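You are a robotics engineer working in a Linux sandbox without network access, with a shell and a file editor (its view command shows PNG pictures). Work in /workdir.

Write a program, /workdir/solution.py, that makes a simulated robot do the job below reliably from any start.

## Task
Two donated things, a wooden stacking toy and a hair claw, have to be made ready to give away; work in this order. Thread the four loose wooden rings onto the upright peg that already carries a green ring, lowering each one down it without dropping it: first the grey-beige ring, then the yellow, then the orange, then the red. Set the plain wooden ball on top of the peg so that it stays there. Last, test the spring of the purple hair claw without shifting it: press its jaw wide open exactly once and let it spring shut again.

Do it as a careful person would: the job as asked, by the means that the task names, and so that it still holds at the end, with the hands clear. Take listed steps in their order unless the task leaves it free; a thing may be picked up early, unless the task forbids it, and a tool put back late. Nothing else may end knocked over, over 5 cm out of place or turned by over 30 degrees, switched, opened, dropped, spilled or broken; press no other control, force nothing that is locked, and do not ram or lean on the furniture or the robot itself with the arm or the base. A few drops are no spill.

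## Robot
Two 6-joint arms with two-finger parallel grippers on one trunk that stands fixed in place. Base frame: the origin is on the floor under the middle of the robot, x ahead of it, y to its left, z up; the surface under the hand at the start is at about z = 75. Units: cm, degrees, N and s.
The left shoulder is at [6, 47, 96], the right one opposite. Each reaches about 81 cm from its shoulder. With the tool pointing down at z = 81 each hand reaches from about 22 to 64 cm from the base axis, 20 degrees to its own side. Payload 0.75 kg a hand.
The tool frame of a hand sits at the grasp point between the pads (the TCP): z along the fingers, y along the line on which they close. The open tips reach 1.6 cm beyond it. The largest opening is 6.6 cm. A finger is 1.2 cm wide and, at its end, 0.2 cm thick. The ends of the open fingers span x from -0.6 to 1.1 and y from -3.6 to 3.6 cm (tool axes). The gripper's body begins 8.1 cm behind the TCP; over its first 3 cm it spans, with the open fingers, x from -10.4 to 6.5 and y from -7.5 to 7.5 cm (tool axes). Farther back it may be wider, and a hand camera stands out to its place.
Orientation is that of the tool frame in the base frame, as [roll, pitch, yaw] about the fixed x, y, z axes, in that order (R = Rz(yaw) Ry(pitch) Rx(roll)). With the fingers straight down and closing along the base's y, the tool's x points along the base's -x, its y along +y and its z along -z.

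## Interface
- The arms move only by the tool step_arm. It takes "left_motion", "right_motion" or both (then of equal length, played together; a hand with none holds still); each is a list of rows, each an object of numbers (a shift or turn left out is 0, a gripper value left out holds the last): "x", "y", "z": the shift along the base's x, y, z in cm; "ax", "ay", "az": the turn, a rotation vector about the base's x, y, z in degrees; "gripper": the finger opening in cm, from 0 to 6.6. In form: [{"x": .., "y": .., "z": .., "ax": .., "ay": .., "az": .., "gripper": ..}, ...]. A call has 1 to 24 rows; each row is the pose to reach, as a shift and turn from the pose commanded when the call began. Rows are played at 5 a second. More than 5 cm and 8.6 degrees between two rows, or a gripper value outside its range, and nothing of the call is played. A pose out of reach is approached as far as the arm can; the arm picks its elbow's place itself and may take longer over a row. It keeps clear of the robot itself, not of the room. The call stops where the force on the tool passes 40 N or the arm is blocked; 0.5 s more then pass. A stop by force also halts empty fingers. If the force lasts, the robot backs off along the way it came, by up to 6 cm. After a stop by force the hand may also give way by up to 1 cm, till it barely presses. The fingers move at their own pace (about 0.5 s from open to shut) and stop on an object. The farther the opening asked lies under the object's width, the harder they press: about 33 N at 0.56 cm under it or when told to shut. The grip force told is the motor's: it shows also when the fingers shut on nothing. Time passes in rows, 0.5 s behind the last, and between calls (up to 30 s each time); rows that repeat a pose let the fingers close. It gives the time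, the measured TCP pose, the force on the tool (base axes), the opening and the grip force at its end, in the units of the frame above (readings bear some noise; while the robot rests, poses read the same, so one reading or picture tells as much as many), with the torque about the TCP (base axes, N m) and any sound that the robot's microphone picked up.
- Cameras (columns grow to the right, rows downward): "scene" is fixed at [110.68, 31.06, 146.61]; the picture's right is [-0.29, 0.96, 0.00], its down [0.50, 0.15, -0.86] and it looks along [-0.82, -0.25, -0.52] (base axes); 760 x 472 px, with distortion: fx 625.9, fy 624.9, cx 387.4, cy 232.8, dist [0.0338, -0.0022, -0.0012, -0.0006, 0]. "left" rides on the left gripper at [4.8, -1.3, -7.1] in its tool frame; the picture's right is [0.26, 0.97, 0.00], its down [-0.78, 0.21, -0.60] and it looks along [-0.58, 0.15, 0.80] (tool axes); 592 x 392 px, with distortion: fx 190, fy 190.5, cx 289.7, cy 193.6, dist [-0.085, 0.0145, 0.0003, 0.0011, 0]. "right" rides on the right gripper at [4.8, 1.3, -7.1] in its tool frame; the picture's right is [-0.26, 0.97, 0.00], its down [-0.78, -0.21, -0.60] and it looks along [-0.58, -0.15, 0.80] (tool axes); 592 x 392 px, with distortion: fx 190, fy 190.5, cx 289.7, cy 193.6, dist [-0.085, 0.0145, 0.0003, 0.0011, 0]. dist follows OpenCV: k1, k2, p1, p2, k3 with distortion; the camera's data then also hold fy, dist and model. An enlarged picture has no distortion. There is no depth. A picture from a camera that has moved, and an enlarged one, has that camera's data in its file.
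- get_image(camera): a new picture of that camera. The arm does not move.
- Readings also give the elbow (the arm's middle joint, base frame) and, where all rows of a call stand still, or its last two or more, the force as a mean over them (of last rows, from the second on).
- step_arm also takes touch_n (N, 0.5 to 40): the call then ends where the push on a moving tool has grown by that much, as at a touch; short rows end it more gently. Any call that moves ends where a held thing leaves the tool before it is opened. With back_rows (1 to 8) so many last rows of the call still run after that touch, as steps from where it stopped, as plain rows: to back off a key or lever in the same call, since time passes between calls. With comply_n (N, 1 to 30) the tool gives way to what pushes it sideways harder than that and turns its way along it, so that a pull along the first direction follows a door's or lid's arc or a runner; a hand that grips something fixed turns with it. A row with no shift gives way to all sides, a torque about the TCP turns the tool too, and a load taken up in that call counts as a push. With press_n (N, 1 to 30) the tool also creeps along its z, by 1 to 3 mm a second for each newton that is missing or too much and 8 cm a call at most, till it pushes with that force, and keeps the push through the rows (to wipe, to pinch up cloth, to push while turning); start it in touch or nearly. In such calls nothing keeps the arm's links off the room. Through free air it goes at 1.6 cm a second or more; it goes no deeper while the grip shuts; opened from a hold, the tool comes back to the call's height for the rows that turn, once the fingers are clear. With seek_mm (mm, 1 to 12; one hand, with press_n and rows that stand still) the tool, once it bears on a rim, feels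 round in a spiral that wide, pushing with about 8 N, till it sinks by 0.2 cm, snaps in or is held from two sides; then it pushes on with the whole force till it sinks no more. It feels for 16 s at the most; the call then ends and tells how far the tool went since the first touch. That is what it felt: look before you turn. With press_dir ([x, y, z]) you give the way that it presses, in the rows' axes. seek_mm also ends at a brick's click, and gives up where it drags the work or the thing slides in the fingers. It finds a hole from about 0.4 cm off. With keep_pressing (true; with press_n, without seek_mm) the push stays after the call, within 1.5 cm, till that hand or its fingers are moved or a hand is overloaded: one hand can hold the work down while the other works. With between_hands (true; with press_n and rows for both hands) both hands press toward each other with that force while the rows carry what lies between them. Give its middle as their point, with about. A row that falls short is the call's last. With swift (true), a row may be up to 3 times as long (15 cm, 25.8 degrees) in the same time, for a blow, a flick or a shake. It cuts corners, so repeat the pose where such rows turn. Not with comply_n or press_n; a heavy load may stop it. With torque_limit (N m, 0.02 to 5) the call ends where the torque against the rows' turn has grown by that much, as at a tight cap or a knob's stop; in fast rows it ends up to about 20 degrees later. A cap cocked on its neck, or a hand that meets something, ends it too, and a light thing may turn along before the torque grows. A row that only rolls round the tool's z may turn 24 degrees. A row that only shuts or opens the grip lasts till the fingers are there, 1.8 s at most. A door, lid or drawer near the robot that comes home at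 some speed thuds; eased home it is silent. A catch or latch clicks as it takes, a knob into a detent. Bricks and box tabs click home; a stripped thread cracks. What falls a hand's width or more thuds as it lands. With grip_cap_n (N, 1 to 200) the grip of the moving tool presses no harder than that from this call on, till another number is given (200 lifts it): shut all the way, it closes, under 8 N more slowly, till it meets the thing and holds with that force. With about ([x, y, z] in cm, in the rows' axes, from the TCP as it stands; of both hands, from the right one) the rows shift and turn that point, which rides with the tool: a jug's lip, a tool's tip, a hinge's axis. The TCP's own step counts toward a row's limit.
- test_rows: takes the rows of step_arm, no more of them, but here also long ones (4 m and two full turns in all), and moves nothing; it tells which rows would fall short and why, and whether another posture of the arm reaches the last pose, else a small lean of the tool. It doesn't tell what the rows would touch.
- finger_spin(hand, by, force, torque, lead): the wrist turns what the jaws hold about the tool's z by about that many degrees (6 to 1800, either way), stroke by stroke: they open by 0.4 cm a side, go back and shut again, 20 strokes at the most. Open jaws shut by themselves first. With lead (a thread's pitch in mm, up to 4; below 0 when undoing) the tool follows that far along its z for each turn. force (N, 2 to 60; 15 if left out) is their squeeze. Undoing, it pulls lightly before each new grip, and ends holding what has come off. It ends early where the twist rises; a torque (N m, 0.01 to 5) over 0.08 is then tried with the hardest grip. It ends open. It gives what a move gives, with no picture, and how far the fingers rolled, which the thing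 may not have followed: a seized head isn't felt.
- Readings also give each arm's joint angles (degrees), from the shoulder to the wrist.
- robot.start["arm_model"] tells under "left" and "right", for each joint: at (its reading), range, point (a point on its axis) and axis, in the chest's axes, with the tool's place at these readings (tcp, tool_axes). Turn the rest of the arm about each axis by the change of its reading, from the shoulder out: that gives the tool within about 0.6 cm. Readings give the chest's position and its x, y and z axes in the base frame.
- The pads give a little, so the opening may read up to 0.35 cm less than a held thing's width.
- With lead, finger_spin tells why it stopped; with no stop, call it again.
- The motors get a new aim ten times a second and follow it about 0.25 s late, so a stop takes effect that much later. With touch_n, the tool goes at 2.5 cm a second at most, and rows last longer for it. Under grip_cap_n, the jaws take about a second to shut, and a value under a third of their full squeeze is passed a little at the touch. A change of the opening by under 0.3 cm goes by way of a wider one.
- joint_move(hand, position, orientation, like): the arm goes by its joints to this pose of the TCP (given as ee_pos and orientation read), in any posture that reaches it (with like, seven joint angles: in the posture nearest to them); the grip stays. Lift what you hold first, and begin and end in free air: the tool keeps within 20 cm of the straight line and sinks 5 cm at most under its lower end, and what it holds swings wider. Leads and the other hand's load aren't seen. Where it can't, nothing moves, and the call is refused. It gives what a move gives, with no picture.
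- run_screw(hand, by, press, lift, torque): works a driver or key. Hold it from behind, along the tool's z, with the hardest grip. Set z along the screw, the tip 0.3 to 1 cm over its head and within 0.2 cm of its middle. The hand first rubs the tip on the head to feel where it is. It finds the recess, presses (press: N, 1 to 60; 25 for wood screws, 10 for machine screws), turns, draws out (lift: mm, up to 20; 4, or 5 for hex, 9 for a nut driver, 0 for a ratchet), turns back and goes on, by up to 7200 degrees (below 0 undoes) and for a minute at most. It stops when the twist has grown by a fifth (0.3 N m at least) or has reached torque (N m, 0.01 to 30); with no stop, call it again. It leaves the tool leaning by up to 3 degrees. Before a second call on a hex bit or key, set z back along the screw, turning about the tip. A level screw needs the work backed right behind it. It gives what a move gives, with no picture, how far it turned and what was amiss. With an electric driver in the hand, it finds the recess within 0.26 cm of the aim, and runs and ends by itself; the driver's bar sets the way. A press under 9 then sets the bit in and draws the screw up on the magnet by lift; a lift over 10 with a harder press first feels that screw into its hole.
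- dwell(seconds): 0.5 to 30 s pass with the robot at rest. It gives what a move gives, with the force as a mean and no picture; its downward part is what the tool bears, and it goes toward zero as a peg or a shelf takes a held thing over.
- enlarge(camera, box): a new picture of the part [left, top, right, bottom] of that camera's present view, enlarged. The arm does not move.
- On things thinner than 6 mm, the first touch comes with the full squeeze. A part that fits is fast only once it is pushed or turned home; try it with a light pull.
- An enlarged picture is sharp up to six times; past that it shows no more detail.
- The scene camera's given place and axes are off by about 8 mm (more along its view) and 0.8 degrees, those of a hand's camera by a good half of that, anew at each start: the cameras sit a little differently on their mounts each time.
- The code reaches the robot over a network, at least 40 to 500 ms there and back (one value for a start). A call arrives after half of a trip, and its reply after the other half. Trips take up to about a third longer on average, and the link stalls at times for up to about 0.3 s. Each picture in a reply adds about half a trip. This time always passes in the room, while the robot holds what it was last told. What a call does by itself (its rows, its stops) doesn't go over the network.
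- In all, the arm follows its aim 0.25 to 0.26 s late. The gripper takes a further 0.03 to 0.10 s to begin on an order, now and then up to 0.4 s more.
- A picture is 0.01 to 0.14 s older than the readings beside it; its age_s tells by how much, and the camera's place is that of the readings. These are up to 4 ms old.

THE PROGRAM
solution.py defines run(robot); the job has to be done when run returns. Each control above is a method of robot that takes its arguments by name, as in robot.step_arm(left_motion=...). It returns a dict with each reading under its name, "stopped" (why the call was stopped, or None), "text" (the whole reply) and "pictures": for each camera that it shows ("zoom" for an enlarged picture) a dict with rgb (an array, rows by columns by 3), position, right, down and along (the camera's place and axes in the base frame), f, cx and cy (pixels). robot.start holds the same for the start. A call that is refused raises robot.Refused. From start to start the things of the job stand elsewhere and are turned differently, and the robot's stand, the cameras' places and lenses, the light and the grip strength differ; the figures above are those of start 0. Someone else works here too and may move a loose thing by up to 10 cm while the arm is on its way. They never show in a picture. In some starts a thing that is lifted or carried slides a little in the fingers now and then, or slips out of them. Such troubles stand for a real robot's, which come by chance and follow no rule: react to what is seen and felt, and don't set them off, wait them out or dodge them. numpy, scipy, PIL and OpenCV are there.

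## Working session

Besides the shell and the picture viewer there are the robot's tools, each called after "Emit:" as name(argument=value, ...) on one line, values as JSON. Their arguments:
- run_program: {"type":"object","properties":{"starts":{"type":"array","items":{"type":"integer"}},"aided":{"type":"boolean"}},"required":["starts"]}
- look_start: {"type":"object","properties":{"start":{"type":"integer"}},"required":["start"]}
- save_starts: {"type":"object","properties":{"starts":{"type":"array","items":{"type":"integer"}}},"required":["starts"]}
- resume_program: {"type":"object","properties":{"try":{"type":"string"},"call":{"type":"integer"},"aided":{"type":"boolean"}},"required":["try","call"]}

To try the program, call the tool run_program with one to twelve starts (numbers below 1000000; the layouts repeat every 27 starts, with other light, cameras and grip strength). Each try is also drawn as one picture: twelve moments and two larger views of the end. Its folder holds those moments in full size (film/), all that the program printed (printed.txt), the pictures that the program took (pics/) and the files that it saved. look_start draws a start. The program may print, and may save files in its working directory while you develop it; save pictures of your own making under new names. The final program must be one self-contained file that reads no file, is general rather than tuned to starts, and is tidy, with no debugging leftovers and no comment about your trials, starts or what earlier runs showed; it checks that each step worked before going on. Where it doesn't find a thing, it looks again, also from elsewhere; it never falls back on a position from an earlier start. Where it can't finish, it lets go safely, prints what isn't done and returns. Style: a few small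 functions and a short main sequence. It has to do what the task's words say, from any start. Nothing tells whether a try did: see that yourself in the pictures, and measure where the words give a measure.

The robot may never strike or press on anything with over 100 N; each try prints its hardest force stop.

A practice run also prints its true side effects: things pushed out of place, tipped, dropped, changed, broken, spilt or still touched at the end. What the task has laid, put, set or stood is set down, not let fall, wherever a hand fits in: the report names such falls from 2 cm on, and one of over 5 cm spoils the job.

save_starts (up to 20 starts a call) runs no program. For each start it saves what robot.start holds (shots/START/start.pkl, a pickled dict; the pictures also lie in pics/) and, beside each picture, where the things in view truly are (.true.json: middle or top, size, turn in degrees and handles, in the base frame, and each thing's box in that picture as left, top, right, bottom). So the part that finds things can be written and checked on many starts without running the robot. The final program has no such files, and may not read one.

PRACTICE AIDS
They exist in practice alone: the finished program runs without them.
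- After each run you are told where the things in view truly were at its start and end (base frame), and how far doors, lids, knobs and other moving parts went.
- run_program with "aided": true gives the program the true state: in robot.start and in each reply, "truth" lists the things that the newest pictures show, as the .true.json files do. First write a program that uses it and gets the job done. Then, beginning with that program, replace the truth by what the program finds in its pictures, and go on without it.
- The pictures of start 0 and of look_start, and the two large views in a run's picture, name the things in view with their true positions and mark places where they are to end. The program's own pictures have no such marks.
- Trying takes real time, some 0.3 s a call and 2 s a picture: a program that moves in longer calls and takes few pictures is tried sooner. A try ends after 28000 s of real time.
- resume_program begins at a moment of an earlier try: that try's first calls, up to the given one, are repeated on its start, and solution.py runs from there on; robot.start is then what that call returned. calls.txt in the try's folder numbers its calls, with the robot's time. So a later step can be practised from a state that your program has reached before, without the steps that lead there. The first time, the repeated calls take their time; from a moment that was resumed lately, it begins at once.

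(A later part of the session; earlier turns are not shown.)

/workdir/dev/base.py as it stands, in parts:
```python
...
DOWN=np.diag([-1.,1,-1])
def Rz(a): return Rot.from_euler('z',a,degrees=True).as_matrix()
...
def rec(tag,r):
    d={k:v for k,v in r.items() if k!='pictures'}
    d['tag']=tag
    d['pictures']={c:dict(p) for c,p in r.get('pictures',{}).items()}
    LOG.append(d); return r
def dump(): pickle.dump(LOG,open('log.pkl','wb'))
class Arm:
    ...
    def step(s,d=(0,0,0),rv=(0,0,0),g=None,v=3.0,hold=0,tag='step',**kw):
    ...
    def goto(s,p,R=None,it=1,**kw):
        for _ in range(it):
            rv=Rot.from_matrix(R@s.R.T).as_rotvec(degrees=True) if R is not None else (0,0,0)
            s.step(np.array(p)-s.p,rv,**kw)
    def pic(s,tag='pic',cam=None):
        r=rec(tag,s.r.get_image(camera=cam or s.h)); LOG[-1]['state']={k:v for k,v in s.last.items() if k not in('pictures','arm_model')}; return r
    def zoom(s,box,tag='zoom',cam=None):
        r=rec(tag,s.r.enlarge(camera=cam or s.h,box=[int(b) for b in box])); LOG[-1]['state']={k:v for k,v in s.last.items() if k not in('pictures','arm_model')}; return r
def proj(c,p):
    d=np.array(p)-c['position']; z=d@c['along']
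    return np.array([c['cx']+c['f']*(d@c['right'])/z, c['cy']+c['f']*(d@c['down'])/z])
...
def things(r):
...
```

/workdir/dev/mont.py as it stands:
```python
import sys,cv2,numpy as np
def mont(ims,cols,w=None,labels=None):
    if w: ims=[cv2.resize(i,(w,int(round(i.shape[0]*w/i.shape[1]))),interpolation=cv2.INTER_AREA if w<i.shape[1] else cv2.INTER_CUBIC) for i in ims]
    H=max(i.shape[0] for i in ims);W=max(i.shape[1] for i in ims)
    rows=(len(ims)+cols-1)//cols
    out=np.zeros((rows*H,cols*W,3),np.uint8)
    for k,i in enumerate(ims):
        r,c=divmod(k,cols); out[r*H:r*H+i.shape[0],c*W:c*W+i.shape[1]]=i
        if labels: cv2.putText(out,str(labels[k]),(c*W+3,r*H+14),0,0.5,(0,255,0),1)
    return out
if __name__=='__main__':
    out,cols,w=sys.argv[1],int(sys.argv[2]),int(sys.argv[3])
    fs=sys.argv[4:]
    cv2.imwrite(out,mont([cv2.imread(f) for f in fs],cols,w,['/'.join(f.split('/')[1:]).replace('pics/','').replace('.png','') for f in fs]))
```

Emit:
run_program(starts=[2], aided=true)

```text
start 2: the program ran to its end; ended at 78 s after 87 calls; force stops 0; side effects: none; picture: runs/004_start2/film.png
truly, at the start (base frame, cm): stacking ring middle [52.7, -18.2, 75.9], turned -160.0 degrees; stacking peg middle [39.0, -23.0, 81.3], turned -90.0 degrees; stacking ring middle [42.0, -13.0, 75.9], turned -90.0 degrees; stacking ring middle [38.0, -32.8, 75.9], turned 19.0 degrees; stacking ring middle [30.2, -22.2, 75.9], turned 24.0 degrees; wooden ball middle [49.2, 4.4, 77.2], turned 150.0 degrees; hair claw jaw middle [35.8, 0.0, 76.7], turned to -0.0 degrees (shut 0.0, open 60.0); stacking ring middle [39.0, -23.0, 77.7], turned -90.0 degrees; gift box lid middle [54.9, 27.0, 83.9], turned -88.0 degrees; packing card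 middle [47.0, 59.0, 75.0], turned -90.0 degrees; song book middle [56.1, -33.0, 75.6], turned -102.0 degrees; nail polish bottle cap middle [57.3, -55.5, 79.5], turned -90.0 degrees; ink pad middle [59.0, 55.0, 75.8], turned -90.0 degrees; gift box middle [54.9, 27.0, 79.8], turned -88.0 degrees; nail polish bottle cap middle [50.1, -61.8, 79.5], turned -90.0 degrees; rubber stamp middle [57.0, 65.0, 78.9], turned -90.0 degrees
truly, at the end (base frame, cm): stacking ring middle [52.7, -18.2, 75.9], turned -160.0 degrees; stacking peg middle [39.0, -23.0, 81.3], turned -90.0 degrees; stacking ring middle [42.0, -13.0, 75.9], turned -90.0 degrees; stacking ring middle [38.0, -32.8, 75.9], turned 19.0 degrees; stacking ring middle [30.2, -22.2, 75.9], turned 24.0 degrees; wooden ball middle [49.2, 4.4, 77.2], turned 150.0 degrees; hair claw jaw middle [35.8, 0.0, 76.7], turned to -0.0 degrees (shut 0.0, open 60.0); stacking ring middle [39.0, -23.0, 77.7], turned -90.0 degrees; song book middle [56.1, -33.0, 75.6], turned -102.0 degrees; hair claw middle [33.4, 0.0, 77.2], turned -90.0 degrees; gift box lid middle [54.9, 27.0, 83.9], turned -88.0 degrees; packing card middle [47.0, 59.0, 75.0], turned -90.0 degrees; ink pad middle [59.0, 55.0, 75.8], turned -90.0 degrees; gift box middle [54.9, 27.0, 79.8], turned -88.0 degrees; rubber stamp middle [57.0, 65.0, 78.9], turned -90.0 degrees; nail polish bottle cap middle [53.1, -56.7, 79.5], turned -90.0 degrees
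truly, parts that move: hair claw jaw turns from 0 (shut) to 60 (open) degrees: -0 at the start, -0 to -0 on the way, -0 at the end; kitchen scale tare button slides from 0 (shut) to 2 (open) mm: -0 at the start, -0 to -0 on the way, -0 at the end
21  0.16] [179.7, 0.8, 179.3] [-11.1, -9.4, -5.7]
1 0.2 [0.06 0.14 0.19] [179.6, 0.9, 179.3] [-11.8, -10.1, -6.2]
1 0.2 [ 0.    0.22 -0.06] [179.5, 0.9, 179.2] [-12.4, -10.2, -5.8]
1 0.2 [-0.01  0.19  0.02] [179.6, 0.9, 179.2] [-11.9, -9.8, -5.8]
1 0.2 [-0.07  0.2   0.02] [179.6, 0.9, 179.2] [-12.1, -10.2, -4.7]
1 -0.2 [ 0.    0.04 -0.03] [179.6, 0.8, 179.2] [-10.5, -8.1, -5.1]
1 -0.2 [ 0.07 -0.08  0.02] [179.6, 0.8, 179.1] [-1.4, 0.4, 2.1]
1 -0.2 [ 0.14 -0.18 -0.03] [179.6, 0.8, 179.1] [2.8, 5.1, 3.4]
1 -0.2 [ 0.02 -0.17 -0.12] [179.7, 0.6, 179.1] [6.7, 7.2, 4.4]
1 -0.2 [-0.02 -0.22 -0.16] [179.9, 0.4, 179.2] [9.6, 8.0, 4.7]
1 -0.2 [-0.04 -0.2  -0.2 ] [-179.9, 0.2, 179.2] [10.2, 9.7, 4.0]
1 -0.2 [ 0.04 -0.16 -0.09] [-179.8, 0.1, 179.2] [12.3, 10.4, 3.1]
1 -0.2 [-0.02 -0.23 -0.18] [-179.6, -0.1, 179.2] [13.4, 11.0, 3.6]
1 -0.2 [-0.04 -0.2   0.02] [-179.7, -0.1, 179.1] [13.2, 11.6, 3.3]
1 -0.2 [ 0.1  -0.22  0.05] [-179.7, -0.1, 179.1] [13.2, 11.6, 3.3]
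1 0.2 [ 0.   -0.02  0.  ] [-179.7, -0.1, 179.1] [8.5, 5.1, -0.2]
1 0.2 [-0.08  0.11  0.01] [-179.7, -0.1, 179.2] [4.6, 2.5, -2.5]
1 0.2 [-0.11  0.15  0.04] [-179.7, 0.0, 179.2] [-5.0, -5.4, -8.2]
1 0.2 [-0.03  0.2   0.09] [-179.8, 0.1, 179.3] [-6.7, -6.0, -6.5]
2 0.2 [-0.01  0.12  0.18] [-179.9, 0.2, 179.3] [-6.7, -5.4, -9.0]
2 0.2 [-0.02 -0.01  0.05] [-179.8, 0.1, 179.3] [-5.9, -4.7, -7.7]
2 0.2 [-0.01  0.01  0.15] [-179.8, 0.0, 179.3] [-4.0, -4.0, -8.7]
2 0.2 [0.04 0.   0.18] [-179.8, 0.0, 179.3] [-5.1, -4.1, -8.0]
2 0.2 [0.03 0.05 0.22] [-179.8, 0.0, 179.3] [-5.0, -4.3, -9.1]
2 0.2 [0.01 0.   0.21] [-179.7, 0.0, 179.3] [-5.0, -4.5, -8.6]
2 -0.2 [0.01 0.01 0.02] [-179.8, 0.0, 179.3] [3.8, 1.3, 0.7]
2 -0.2 [0.1  0.06 0.  ] [180.0, 0.3, 179.3] [6.7, 4.7, 3.2]
2 -0.2 [ 0.06  0.07 -0.01] [179.8, 0.5, 179.3] [9.0, 6.9, 4.5]
2 -0.2 [ 0.02  0.02 -0.05] [179.8, 0.6, 179.3] [8.3, 6.4, 5.7]
2 -0.2 [-0.05 -0.04 -0.31] [179.8, 0.6, 179.3] [8.7, 6.4, 5.1]
2 -0.2 [-0.04 -0.01 -0.14] [179.8, 0.6, 179.3] [8.2, 7.0, 5.7]
2 -0.2 [ 0.09  0.05 -0.05] [179.6, 0.8, 179.3] [7.3, 5.8, 6.3]
2 -0.2 [-0.06 -0.06 -0.21] [179.6, 0.8, 179.3] [6.3, 5.2, 5.7]
2 -0.2 [ 0.02  0.01 -0.14] [179.6, 0.9, 179.3] [6.6, 5.4, 5.8]
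2 -0.2 [-0.03  0.   -0.14] [179.5, 0.9, 179.3] [5.8, 5.1, 5.5]
2 0.2 [-0.01 -0.01 -0.02] [179.6, 0.9, 179.3] [-1.3, -2.3, -1.2]
2 0.2 [-0.09 -0.06 -0.01] [179.7, 0.6, 179.3] [-6.4, -4.3, -4.7]
2 0.2 [-0.06 -0.07  0.07] [179.9, 0.4, 179.3] [-7.8, -6.2, -7.0]
2 0.2 [-0.01  0.    0.08] [179.9, 0.4, 179.3] [-8.5, -6.0, -6.8]
```

```bash
cd /workdir; R=runs/004_start2; ls $R $R/pics | tr '\n' ' '; head -62 $R/printed.txt | cut -c1-250; python3 dev/mont.py view/a.png 4 500 $(ls $R/pics/*.png | grep -v 000_)
```

```text
runs/004_start2: calls.txt film film.png log.pkl pics printed.txt solution.py  runs/004_start2/pics: 000_left.json 000_left.png 000_right.json 000_right.png 000_scene.json 000_scene.png 002_right.json 002_right.png 003_zoom.json 003_zoom.png 004_zoom.json 004_zoom.png 006_zoom.json 006_zoom.png 009_zoom.json 009_zoom.png 012_right.json 012_right.png 013_zoom.json 013_zoom.png 016_right.json 016_right.png 017_zoom.json 017_zoom.png 019_right.json 019_right.png 020_zoom.json 020_zoom.png 026_right.json 026_right.png 027_zoom.json 027_zoom.png 2.4485819339752197 time: 1.8
left_ee_pos: [39.64, 47.06, 108.62]
left_orientation: [-180.0, -0.5, 180.0]
left_wrist_force: [-4.2, 0.4, -3.6]
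left_torque: [-0.05, -0.34, 0.0]
left_width: 6.59
left_finger_force: 0.1
left_joint angles: [-0.1, -3.9, 0.0, 89.5, 0.0, 94.9, -0.2]
left_elbow: [10.13, 46.94, 126.33]
right_ee_pos: [33.04, -23.15, 100.12]
right_orientation: [-179.7, 0.1, -179.9]
right_wrist_force: [7.6, 6.1, 5.6]
right_torque: [-0.3, 0.15, 0.02]
right_width: 6.59
right_finger_force: 0.0
right_joint angles: [41.6, 1.3, 0.0, 99.7, -0.3, 79.0, 41.4]
right_elbow: [11.0, -42.9, 125.83]
right joints allow a turn about the tool's z of: [130.0, -210.0]
chest position: [-0.0, -0.01, 96.01]
chest axes: [[1.0, 0.0, 0.0], [0.0, 1.0, 0.0], [0.0, 0.0, 1.0]] []
0.9938712120056152 taken ['stopped', 'text', 'taken', 'truth', 'pictures']
2.34 times; it has an f, cx and cy of its own
time: 5.8
left_ee_pos: [39.65, 47.06, 108.63]
left_orientation: [-180.0, -0.5, 180.0]
left_wrist_force: [-2.5, 0.6, -2.4]
left_mean force: [-3.17, 0.03, -2.49]
left_torque: [-0.08, -0.24, -0.03]
left_width: 6.59
left_finger_force: 0.1
left_joint angles: [-0.1, -3.8, 0.0, 89.5, 0.0, 94.9, -0.2]
left_elbow: [10.13, 46.94, 126.33]
right_ee_pos: [32.94, -23.11, 100.04]
right_orientation: [-179.7, 0.1, -179.8]
right_wrist_force: [1.1, -0.4, 0.5]
right_mean force: [1.34, 0.24, 0.13]
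right_torque: [-0.03, -0.1, 0.02]
right_width: 0.01
right_finger_force: 22.7
right_joint angles: [41.7, 1.3, 0.0, 99.9, -0.2, 78.9, 41.5]
right_elbow: [11.0, -42.9, 125.83]
right joints allow a turn about the tool's z of: [130.0, -210.0]
chest position: [-0.0, -0.01, 96.01]
chest axes: [[1.0, 0.0, 0.0], [0.0, 1.0, 0.0], [0.0, 0.0, 1.0]]
60 [ 38.62 -23.25  95.17] [179.0, 0.0, -120.2] [35.6, 11.7, 0.0, 95.9, 1.0, 72.9, -24.5]
120 [ 39.13 -23.    94.85] [179.4, 0.8, -60.4] [35.5, 12.9, 0.0, 94.7, 0.8, 72.9, -84.4]
180 [ 39.11 -22.97  94.91] [-179.8, 1.0, -0.1] [35.6, 12.9, 0.0, 94.5, 0.8, 73.2, -144.6]
0 0.2 [ 0.06 -0.11  0.04] [-179.6, -0.1, 179.2] [7.1, 5.5, -1.1]
0 0.2 [ 0.09 -0.16  0.03] [-179.6, -0.1, 179.2] [-3.3, -1.6, -6.2]
0 0.2 [0.1  0.01 0.08] [-179.7, 0.0, 179.2] [-6.3, -3.8, -7.4]
0 0.2 [0.26 0.02 0.24] [-180.0, 0.4, 179.1] [-9.4, -5.4, -6.8]
0 0.2 [ 0.19 -0.03  0.12] [179.8, 0.6, 179.1] [-10.9, -7.1, -6.9]
0 0.2 [ 0.12 -0.02  0.15] [179.7, 0.7, 179.1] [-11.6, -8.7, -6.4]
0 -0.2 [0.05 0.01 0.05] [179.7, 0.8, 179.1] [-4.3, -3.6, -1.5]
0 -0.2 [-0.03  0.06  0.01] [179.7, 0.8, 179.2] [2.8, 0.4, 2.3]
0 -0.2 [-0.03  0.04 -0.03] [179.7, 0.8, 179.2] [7.5, 4.0, 4.8]
0 -0.2 [-0.28  0.   -0.24] [180.0, 0.4, 179.2] [10.7, 7.4, 3.8]
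0 -0.2 [-0.2   0.06 -0.14] [-179.9, 0.2, 179.3] [12.6, 8.5, 4.1]
0 -0.2 [-0.2  -0.06 -0.23] [-179.7, 0.0, 179.3] [14.1, 10.1, 4.3]
0 -0.2 [-0.15 -0.04 -0.06] [-179.6, -0.1, 179.3] [14.1, 10.4, 3.1]
0 -0.2 [-0.21  0.06 -0.01] [-179.6, -0.1, 179.3] [14.7, 10.1, 3.0]
0 -0.2 [-0.18  0.    0.02] [-179.6, -0.1, 179.3] [14.0, 9.9, 3.5]
```

View /workdir/view/a.png

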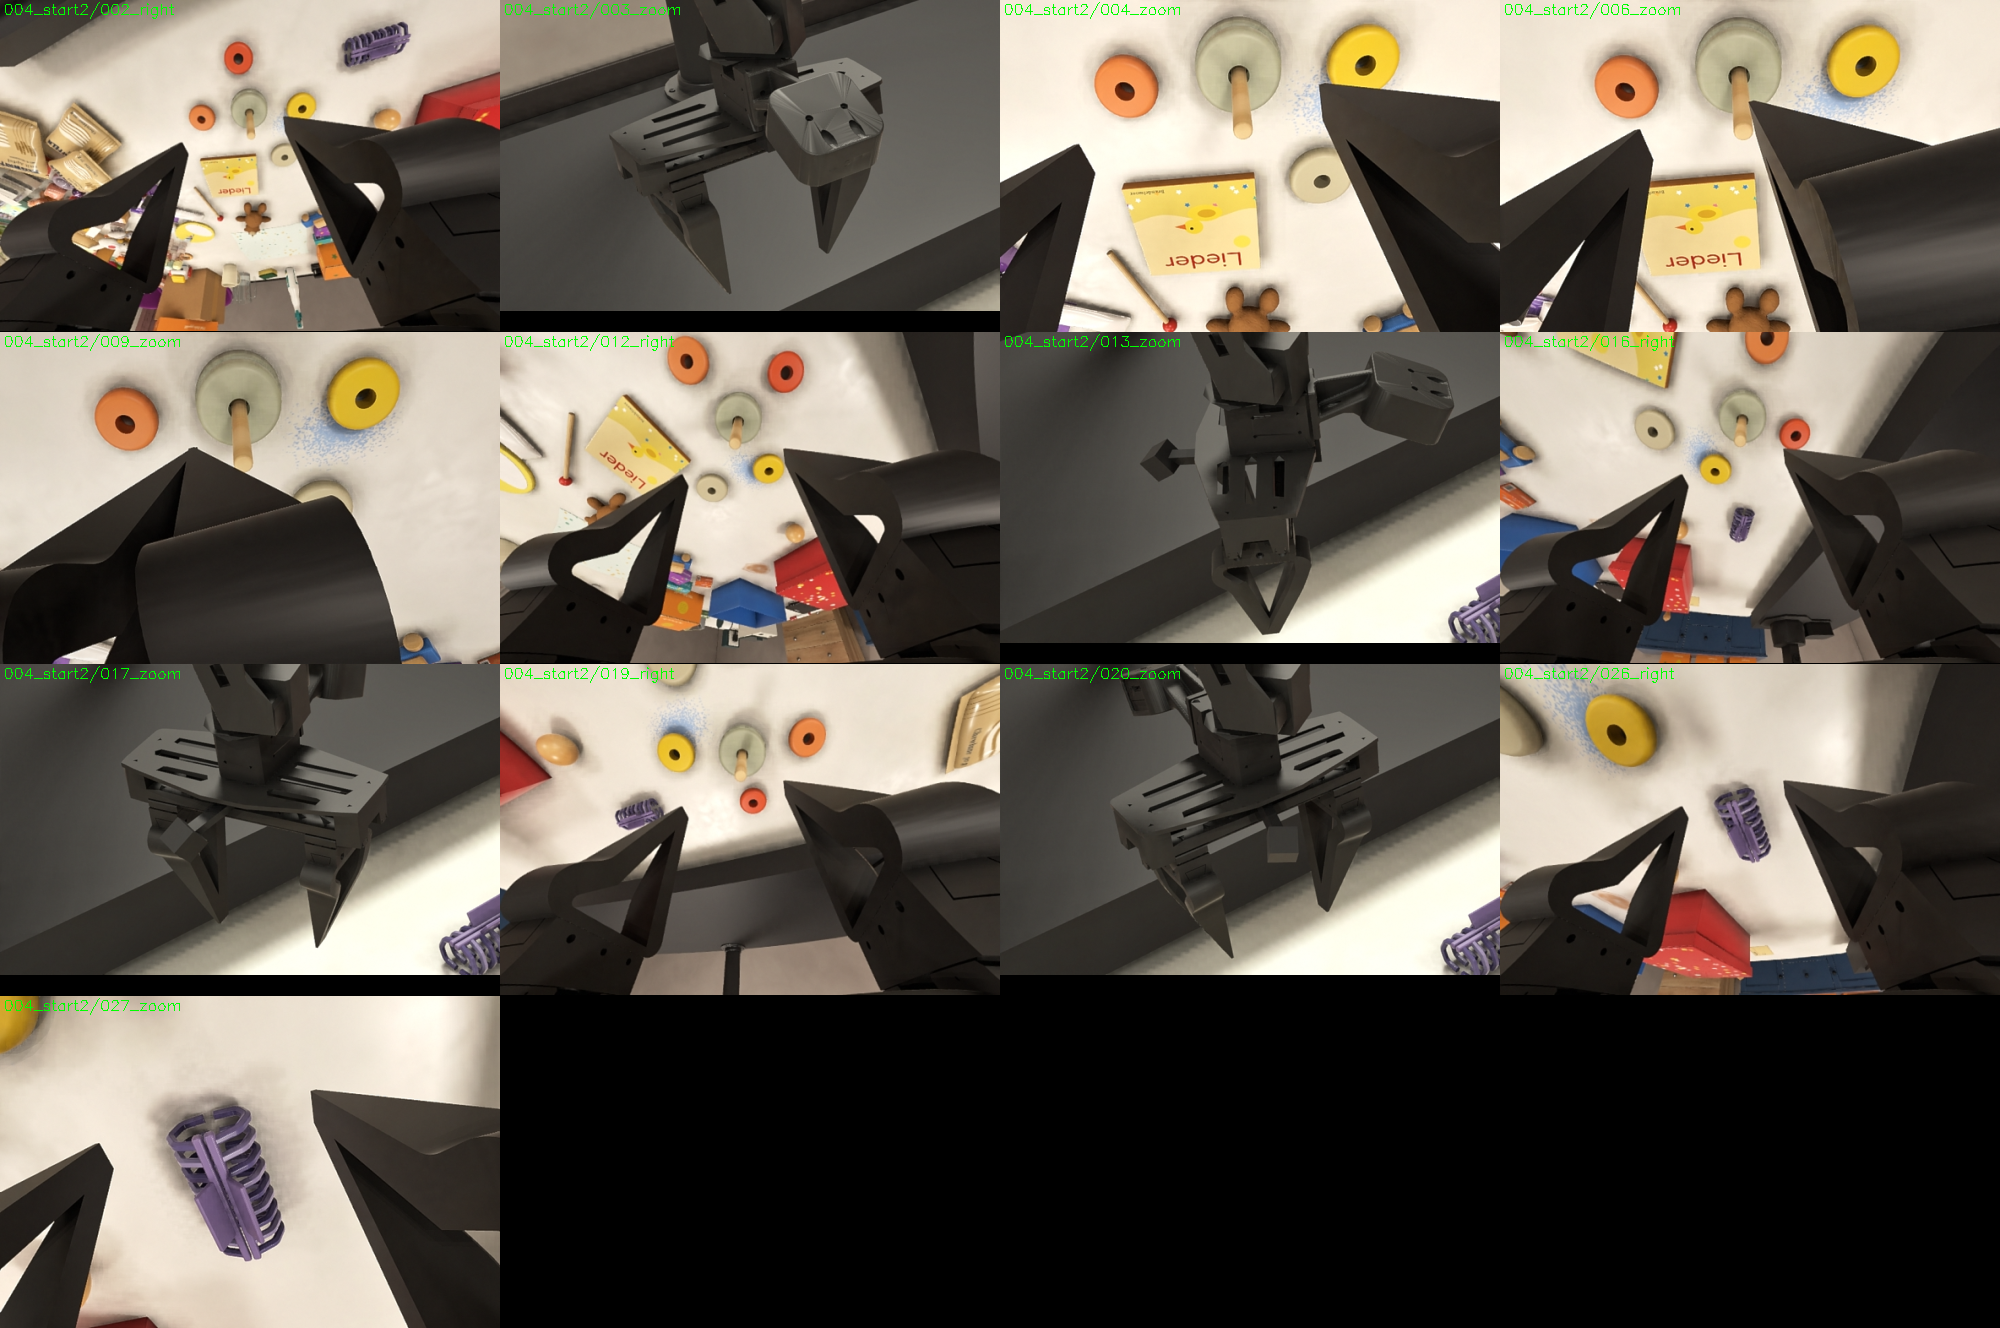

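```bash
cd /workdir; cat > dev/e2.py <<'E'
def run(robot):
    try: main(robot)
    finally: dump()
def main(robot):
    rec('start',robot.start)
    a=Arm(robot,'right'); T=things(robot.start); peg=np.array(T['stacking peg']['centre'])
    a.goto([peg[0]+4,peg[1]+3,105],DOWN); a.pic('over')
    for g in [6.6,5,3.4,1.8]:
        a.step(g=g,hold=4); a.zoom([200,110,380,230],'finger')
    a.step(g=6.6,hold=3)
    out=[]
    for d in [(2,0,0),(-.3,0,0),(0,.3,0),(0,0,-.3),(0,0,-2),(0,-2,0)]:
        p=a.p; a.step(d,tag='small'); o=[a.p-p]
        for k in range(4):
            a.last=rec('dwell',robot.dwell(seconds=0.7)); o.append(a.p-p)
        out.append(f"{d} {' '.join(map(str,o))} {a.last['right_wrist_force']}")
    for n in ['beige','yellow','red','orange','wooden ball']:
        c=np.array(T[n]['centre']); v=c-peg; yaw=np.degrees(np.arctan2(v[1],v[0]))
        if yaw<-110: yaw+=360
        yaw=min(yaw,195)
        a.goto([a.p[0],a.p[1],96]); a.goto([a.p[0],a.p[1],96],Rz(50)@DOWN)
        a.goto([c[0],c[1],96],Rz(yaw)@DOWN); a.pic('hi '+n)
        a.goto([c[0],c[1],83.5],Rz(yaw)@DOWN,hold=3); a.pic('lo '+n); a.zoom([150,40,450,240],'z '+n)
    a.goto([a.p[0],a.p[1],96])
    for d in [(0,0,92),(3,0,92),(0,0,92),(-3,0,92),(0,0,92),(0,3,92),(0,0,92),(0,-3,92),(0,0,92),(0,0,95),(0,0,92),(0,0,89),(0,0,92)]:
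        a.goto([peg[0]+d[0],peg[1]+d[1],d[2]],Rz(20)@DOWN,hold=2); a.pic('peg')
    a.zoom([200,60,400,193],'z peg')
    a.goto([peg[0]-14,peg[1]-10,88],Rz(36)@DOWN,hold=2); r=a.pic('side')
    u,v=proj(r['pictures']['right'],peg); a.zoom([u-110,v-73,u+110,v+73],'z side')
    open('out.txt','w').write('\n'.join(out))
E
cat dev/base.py dev/e2.py > solution.py
```

```text
(no output)
```

Emit:
run_program(starts=[14,11], aided=true)

```text
start 14: the program ran to its end; ended at 141 s after 107 calls; force stops 0; side effects: none; picture: runs/005_start14/film.png
truly, at the start (base frame, cm): stacking ring middle [45.4, -16.4, 75.9], turned -32.0 degrees; stacking peg middle [34.0, -23.0, 81.3], turned -90.0 degrees; stacking ring middle [35.6, -12.9, 75.9], turned 119.0 degrees; stacking ring middle [30.6, -34.1, 75.9], turned -162.0 degrees; stacking ring middle [25.2, -21.2, 75.9], turned 105.0 degrees; wooden ball middle [37.6, 0.6, 77.2], turned -48.0 degrees; hair claw jaw middle [30.8, 0.0, 76.7], turned to -0.0 degrees (shut 0.0, open 60.0); hair claw middle [28.4, 0.0, 77.2], turned -90.0 degrees; stacking ring middle [34.0, -23.0, 77.7], turned -90.0 degrees; gift box lid middle [49.9, 27.0, 83.9], turned -88.0 degrees; nail polish bottle cap middle [48.1, -56.7, 79.5], turned -90.0 degrees; nail polish bottle cap middle [45.1, -61.8, 79.5], turned -90.0 degrees; nail polish bottle cap middle [47.5, -59.7, 79.5], turned -90.0 degrees; nail polish bottle cap middle [42.7, -63.9, 79.5], turned -90.0 degrees; nail polish bottle cap middle [50.8, -58.2, 79.5], turned -90.0 degrees; nail polish bottle cap middle [52.3, -55.5, 79.5], turned -90.0 degrees
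truly, at the end (base frame, cm): stacking ring middle [45.4, -16.4, 75.9], turned -32.0 degrees; stacking peg middle [34.0, -23.0, 81.3], turned -90.0 degrees; stacking ring middle [35.6, -12.9, 75.9], turned 119.0 degrees; stacking ring middle [30.6, -34.1, 75.9], turned -162.0 degrees; stacking ring middle [25.2, -21.2, 75.9], turned 105.0 degrees; wooden ball middle [37.6, 0.6, 77.2], turned -48.0 degrees; hair claw jaw middle [30.8, 0.0, 76.7], turned to -0.0 degrees (shut 0.0, open 60.0); stacking ring middle [34.0, -23.0, 77.7], turned -90.0 degrees; hair claw middle [28.4, 0.0, 77.2], turned -90.0 degrees; song book middle [51.1, -33.0, 75.6], turned -102.0 degrees; rice cake bag middle [28.6, -63.9, 76.4], turned -167.0 degrees; nail polish bottle middle [48.1, -56.7, 78.6], turned -90.0 degrees; nail polish bottle cap middle [45.1, -61.8, 79.5], turned -90.0 degrees; nail polish bottle cap middle [42.7, -63.9, 79.5], turned -90.0 degrees; nail polish bottle middle [45.1, -61.8, 78.6], turned -90.0 degrees; nail polish bottle middle [42.7, -63.9, 78.6], turned -90.0 degrees
truly, parts that move: hair claw jaw turns from 0 (shut) to 60 (open) degrees: -0 at the start, -0 to -0 on the way, -0 at the end; rear wheels turns from 0 (shut) to 360 (open) degrees: -0 at the start, -0 to -0 on the way, -0 at the end; front wheels turns from 0 (shut) to 360 (open) degrees: -0 at the start, -0 to -0 on the way, -0 at the end

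start 11: the program ran to its end; ended at 125 s after 107 calls; force stops 0; side effects: none; picture: runs/005_start11/film.png
truly, at the start (base frame, cm): stacking ring middle [51.6, -16.8, 75.9], turned -53.0 degrees; stacking peg middle [39.0, -23.0, 81.3], turned -90.0 degrees; stacking ring middle [41.2, -14.8, 75.9], turned -91.0 degrees; stacking ring middle [38.5, -34.4, 75.9], turned -24.0 degrees; stacking ring middle [31.1, -24.4, 75.9], turned 178.0 degrees; wooden ball middle [43.1, 4.1, 77.2], turned -176.0 degrees; hair claw jaw middle [35.8, 0.0, 76.7], turned to -0.0 degrees (shut 0.0, open 60.0); hair claw middle [33.4, 0.0, 77.2], turned -90.0 degrees; nail polish bottle cap middle [53.1, -56.7, 79.5], turned -90.0 degrees; nail polish bottle cap middle [50.1, -61.8, 79.5], turned -90.0 degrees; nail polish bottle cap middle [52.5, -59.7, 79.5], turned -90.0 degrees; stacking ring middle [39.0, -23.0, 77.7], turned -90.0 degrees; nail polish bottle cap middle [47.7, -63.9, 79.5], turned -90.0 degrees; nail polish bottle cap middle [57.3, -55.5, 79.5], turned -90.0 degrees; nail polish bottle cap middle [55.8, -58.2, 79.5], turned -90.0 degrees; nail polish bottle middle [53.1, -56.7, 78.6], turned -90.0 degrees
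truly, at the end (base frame, cm): stacking ring middle [51.6, -16.8, 75.9], turned -53.0 degrees; stacking peg middle [39.0, -23.0, 81.3], turned -90.0 degrees; stacking ring middle [41.2, -14.8, 75.9], turned -91.0 degrees; stacking ring middle [38.5, -34.4, 75.9], turned -24.0 degrees; stacking ring middle [31.1, -24.4, 75.9], turned 178.0 degrees; wooden ball middle [43.1, 4.1, 77.2], turned -176.0 degrees; hair claw jaw middle [35.8, 0.0, 76.7], turned to -0.0 degrees (shut 0.0, open 60.0); stacking ring middle [39.0, -23.0, 77.7], turned -90.0 degrees; hair claw middle [33.4, 0.0, 77.2], turned -90.0 degrees; song book middle [56.1, -33.0, 75.6], turned -102.0 degrees; rice cake bag middle [33.6, -63.9, 76.4], turned -167.0 degrees; nail polish bottle cap middle [53.1, -56.7, 79.5], turned -90.0 degrees; nail polish bottle middle [53.1, -56.7, 78.6], turned -90.0 degrees; nail polish bottle cap middle [50.1, -61.8, 79.5], turned -90.0 degrees; nail polish bottle cap middle [52.5, -59.7, 79.5], turned -90.0 degrees; nail polish bottle cap middle [47.7, -63.9, 79.5], turned -90.0 degrees
truly, parts that move: hair claw jaw turns from 0 (shut) to 60 (open) degrees: -0 at the start, -0 to -0 on the way, -0 at the end; rear wheels turns from 0 (shut) to 360 (open) degrees: -0 at the start, -0 to -0 on the way, -0 at the end; front wheels turns from 0 (shut) to 360 (open) degrees: -0 at the start, -0 to -0 on the way, -0 at the end
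```

```bash
cd /workdir; ls runs; cat runs/*start14/out.txt; echo; cat runs/*start11/out.txt; cat > dev/show.py <<'E'
import sys,pickle,cv2,re
sys.path.insert(0,'dev')
from mont import mont
out,cols,w,pat=sys.argv[1],int(sys.argv[2]),int(sys.argv[3]),sys.argv[4]
ims=[];lab=[]
for r in sys.argv[5:]:
    for i,d in enumerate(pickle.load(open(r+'/log.pkl','rb'))):
        for c,p in d['pictures'].items():
            if re.search(pat,f"{i}:{d['tag']}"):
                ims.append(p['rgb'][...,::-1].copy()); lab.append(f"{r[-7:]} {i} {d['tag']}")
cv2.imwrite(out,mont(ims,cols,w,lab))
E
python3 dev/show.py view/a.png 4 480 ':(z |over)' runs/005* runs/006*
```

```text
003_start14
004_start2
005_start11
005_start14
(2, 0, 0) [ 1.77  0.01 -0.1 ] [ 1.85 -0.01 -0.11] [ 1.87 -0.01 -0.09] [ 1.88 -0.01 -0.08] [ 1.9   0.   -0.07] [-9.8, -6.5, -4.0]
(-0.3, 0, 0) [-0.02  0.   -0.04] [-0.04 -0.01 -0.07] [-0.06 -0.01 -0.09] [-0.07  0.   -0.11] [-0.09  0.   -0.12] [2.1, 1.0, 2.6]
(0, 0.3, 0) [-0.1   0.19  0.07] [-0.09  0.22  0.1 ] [-0.09  0.24  0.12] [-0.07  0.26  0.12] [-0.07  0.28  0.13] [-7.6, -6.9, -3.5]
(0, 0, -0.3) [ 0.05  0.05 -0.01] [ 0.05  0.05 -0.05] [ 0.06  0.04 -0.08] [ 0.06  0.03 -0.12] [ 0.04  0.03 -0.15] [0.4, -0.2, 2.6]
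(0, 0, -2) [-0.03  0.01 -1.94] [-0.01  0.01 -2.02] [-0.02  0.   -2.05] [-0.03  0.   -2.07] [-0.05  0.   -2.1 ] [1.3, 1.4, 2.6]
(0, -2, 0) [ 0.1  -1.62 -0.96] [ 0.06 -1.68 -0.95] [ 0.06 -1.7  -0.95] [ 0.06 -1.71 -0.94] [ 0.06 -1.73 -0.94] [11.4, 9.2, 3.2]
(2, 0, 0) [1.91 0.09 0.03] [1.95 0.09 0.02] [1.97 0.09 0.03] [1.98 0.09 0.04] [1.99 0.08 0.04] [-11.0, -7.0, -5.4]
(-0.3, 0, 0) [-0.06 -0.06 -0.17] [-0.07 -0.07 -0.21] [-0.09 -0.05 -0.23] [-0.1  -0.05 -0.25] [-0.11 -0.04 -0.27] [3.8, 2.0, 3.0]
(0, 0.3, 0) [-0.07  0.09  0.01] [-0.07  0.1   0.02] [-0.07  0.12  0.03] [-0.07  0.16  0.02] [-0.08  0.18  0.02] [-3.6, -3.6, -0.7]
(0, 0, -0.3) [ 0.05  0.03 -0.17] [ 0.04  0.03 -0.19] [ 0.04  0.04 -0.21] [ 0.04  0.04 -0.22] [ 0.02  0.04 -0.23] [-0.9, -0.8, 1.1]
(0, 0, -2) [ 0.1   0.05 -2.02] [ 0.08  0.05 -2.11] [ 0.07  0.05 -2.13] [ 0.06  0.06 -2.15] [ 0.04  0.08 -2.16] [4.5, 2.0, 2.8]
(0, -2, 0) [-0.01 -1.71 -1.11] [-0.03 -1.79 -1.06] [-0.03 -1.8  -1.04] [-0.03 -1.82 -1.02] [-0.04 -1.84 -1.02] [10.0, 7.8, 0.2]Traceback (most recent call last):
  File "/workdir/dev/show.py", line 7, in <module>
    for i,d in enumerate(pickle.load(open(r+'/log.pkl','rb'))):
                                     ~~~~^^^^^^^^^^^^^^^^^^^
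FileNotFoundError: [Errno 2] No such file or directory: 'runs/006*/log.pkl'
```

View /workdir/view/a.png

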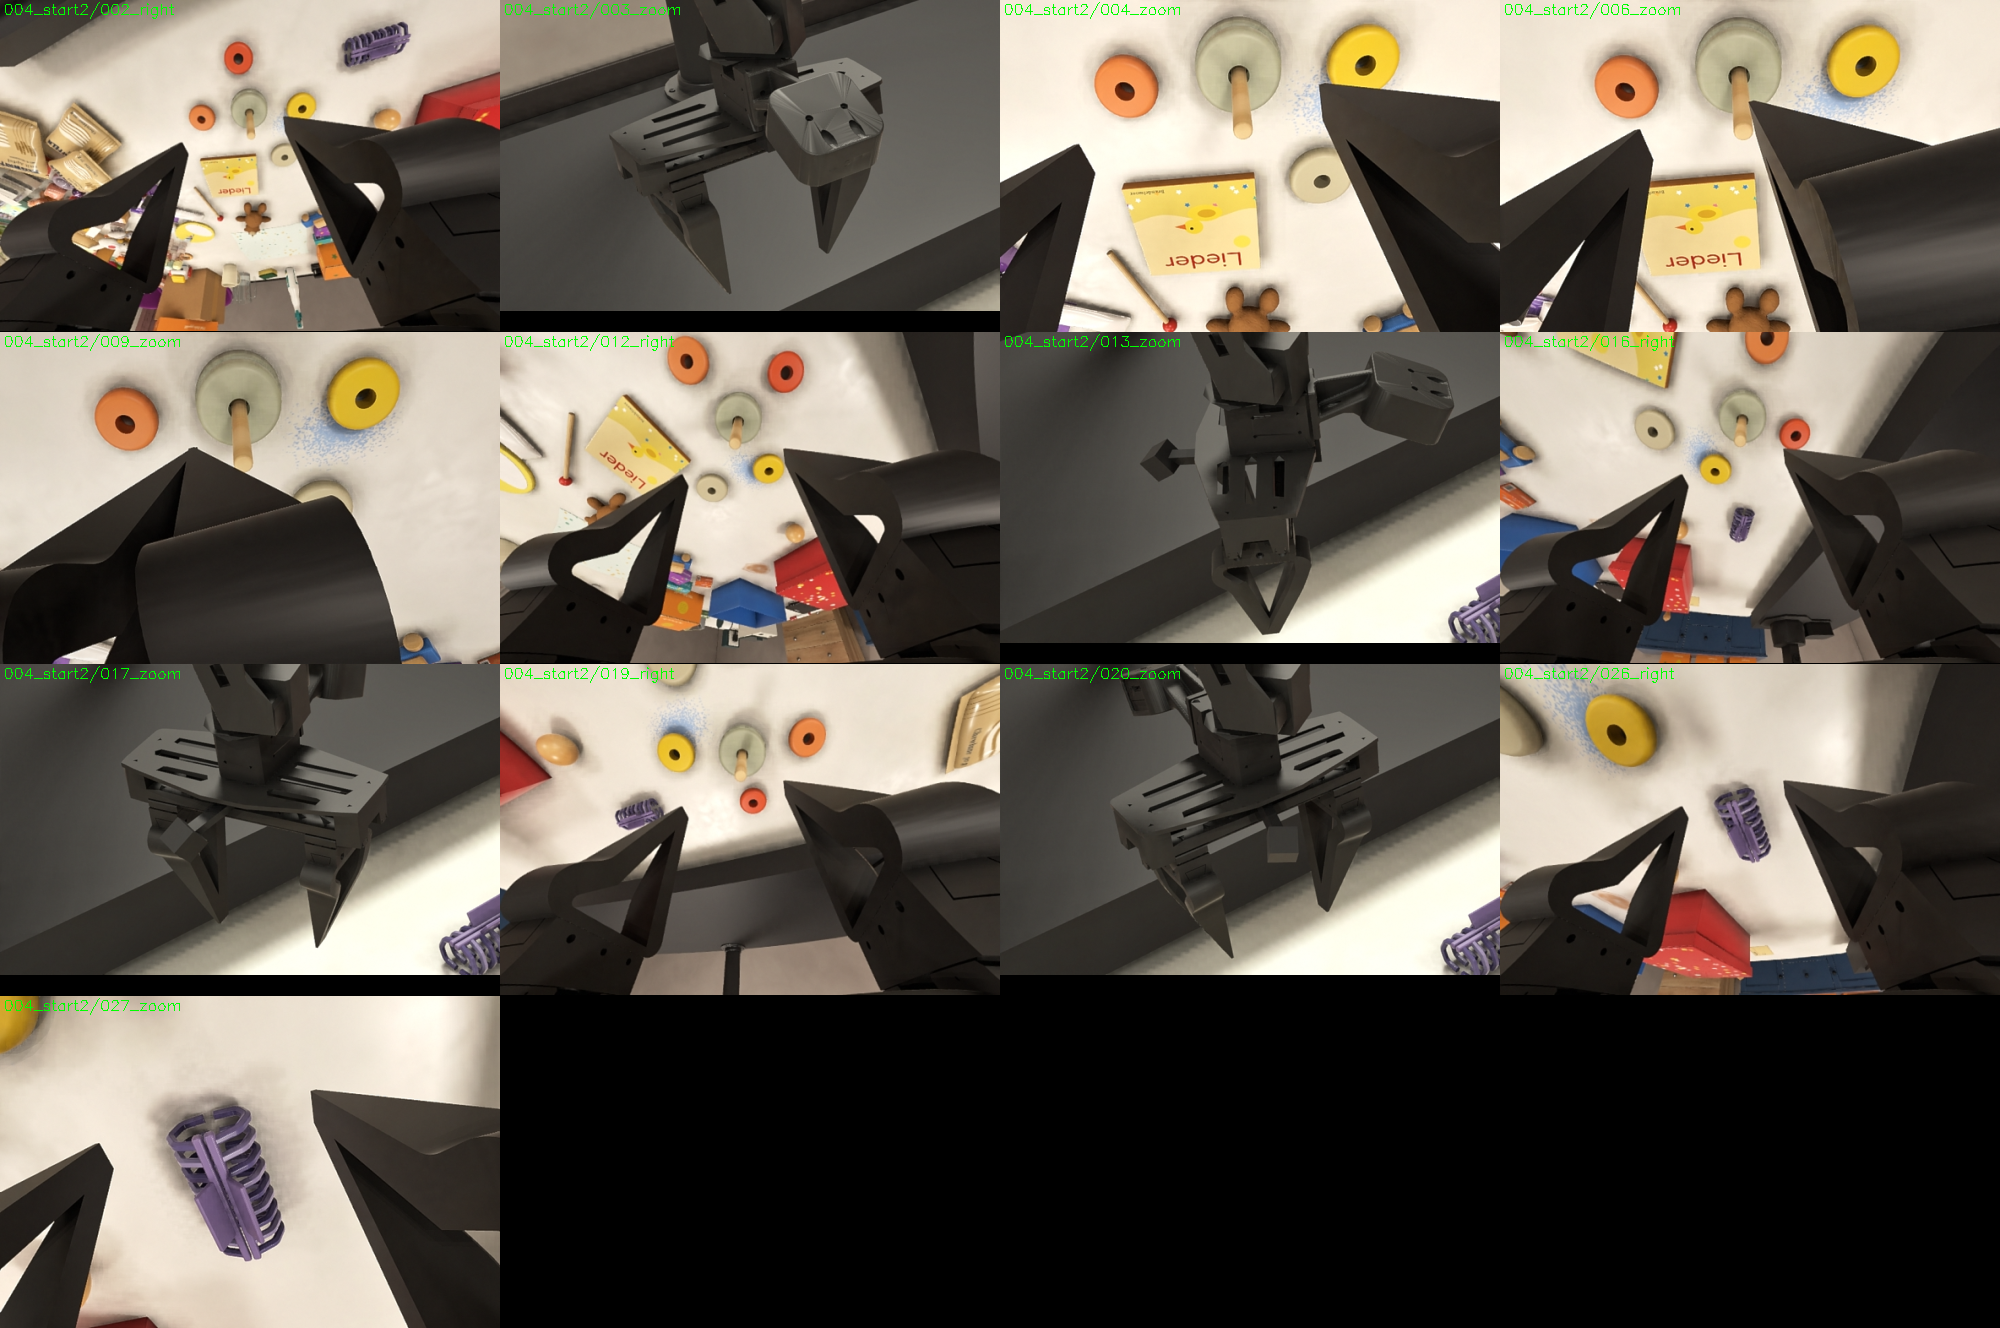

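```bash
cd /workdir; python3 dev/show.py view/b.png 4 450 ':(z |over)' runs/005*
```

```text
(no output)
```

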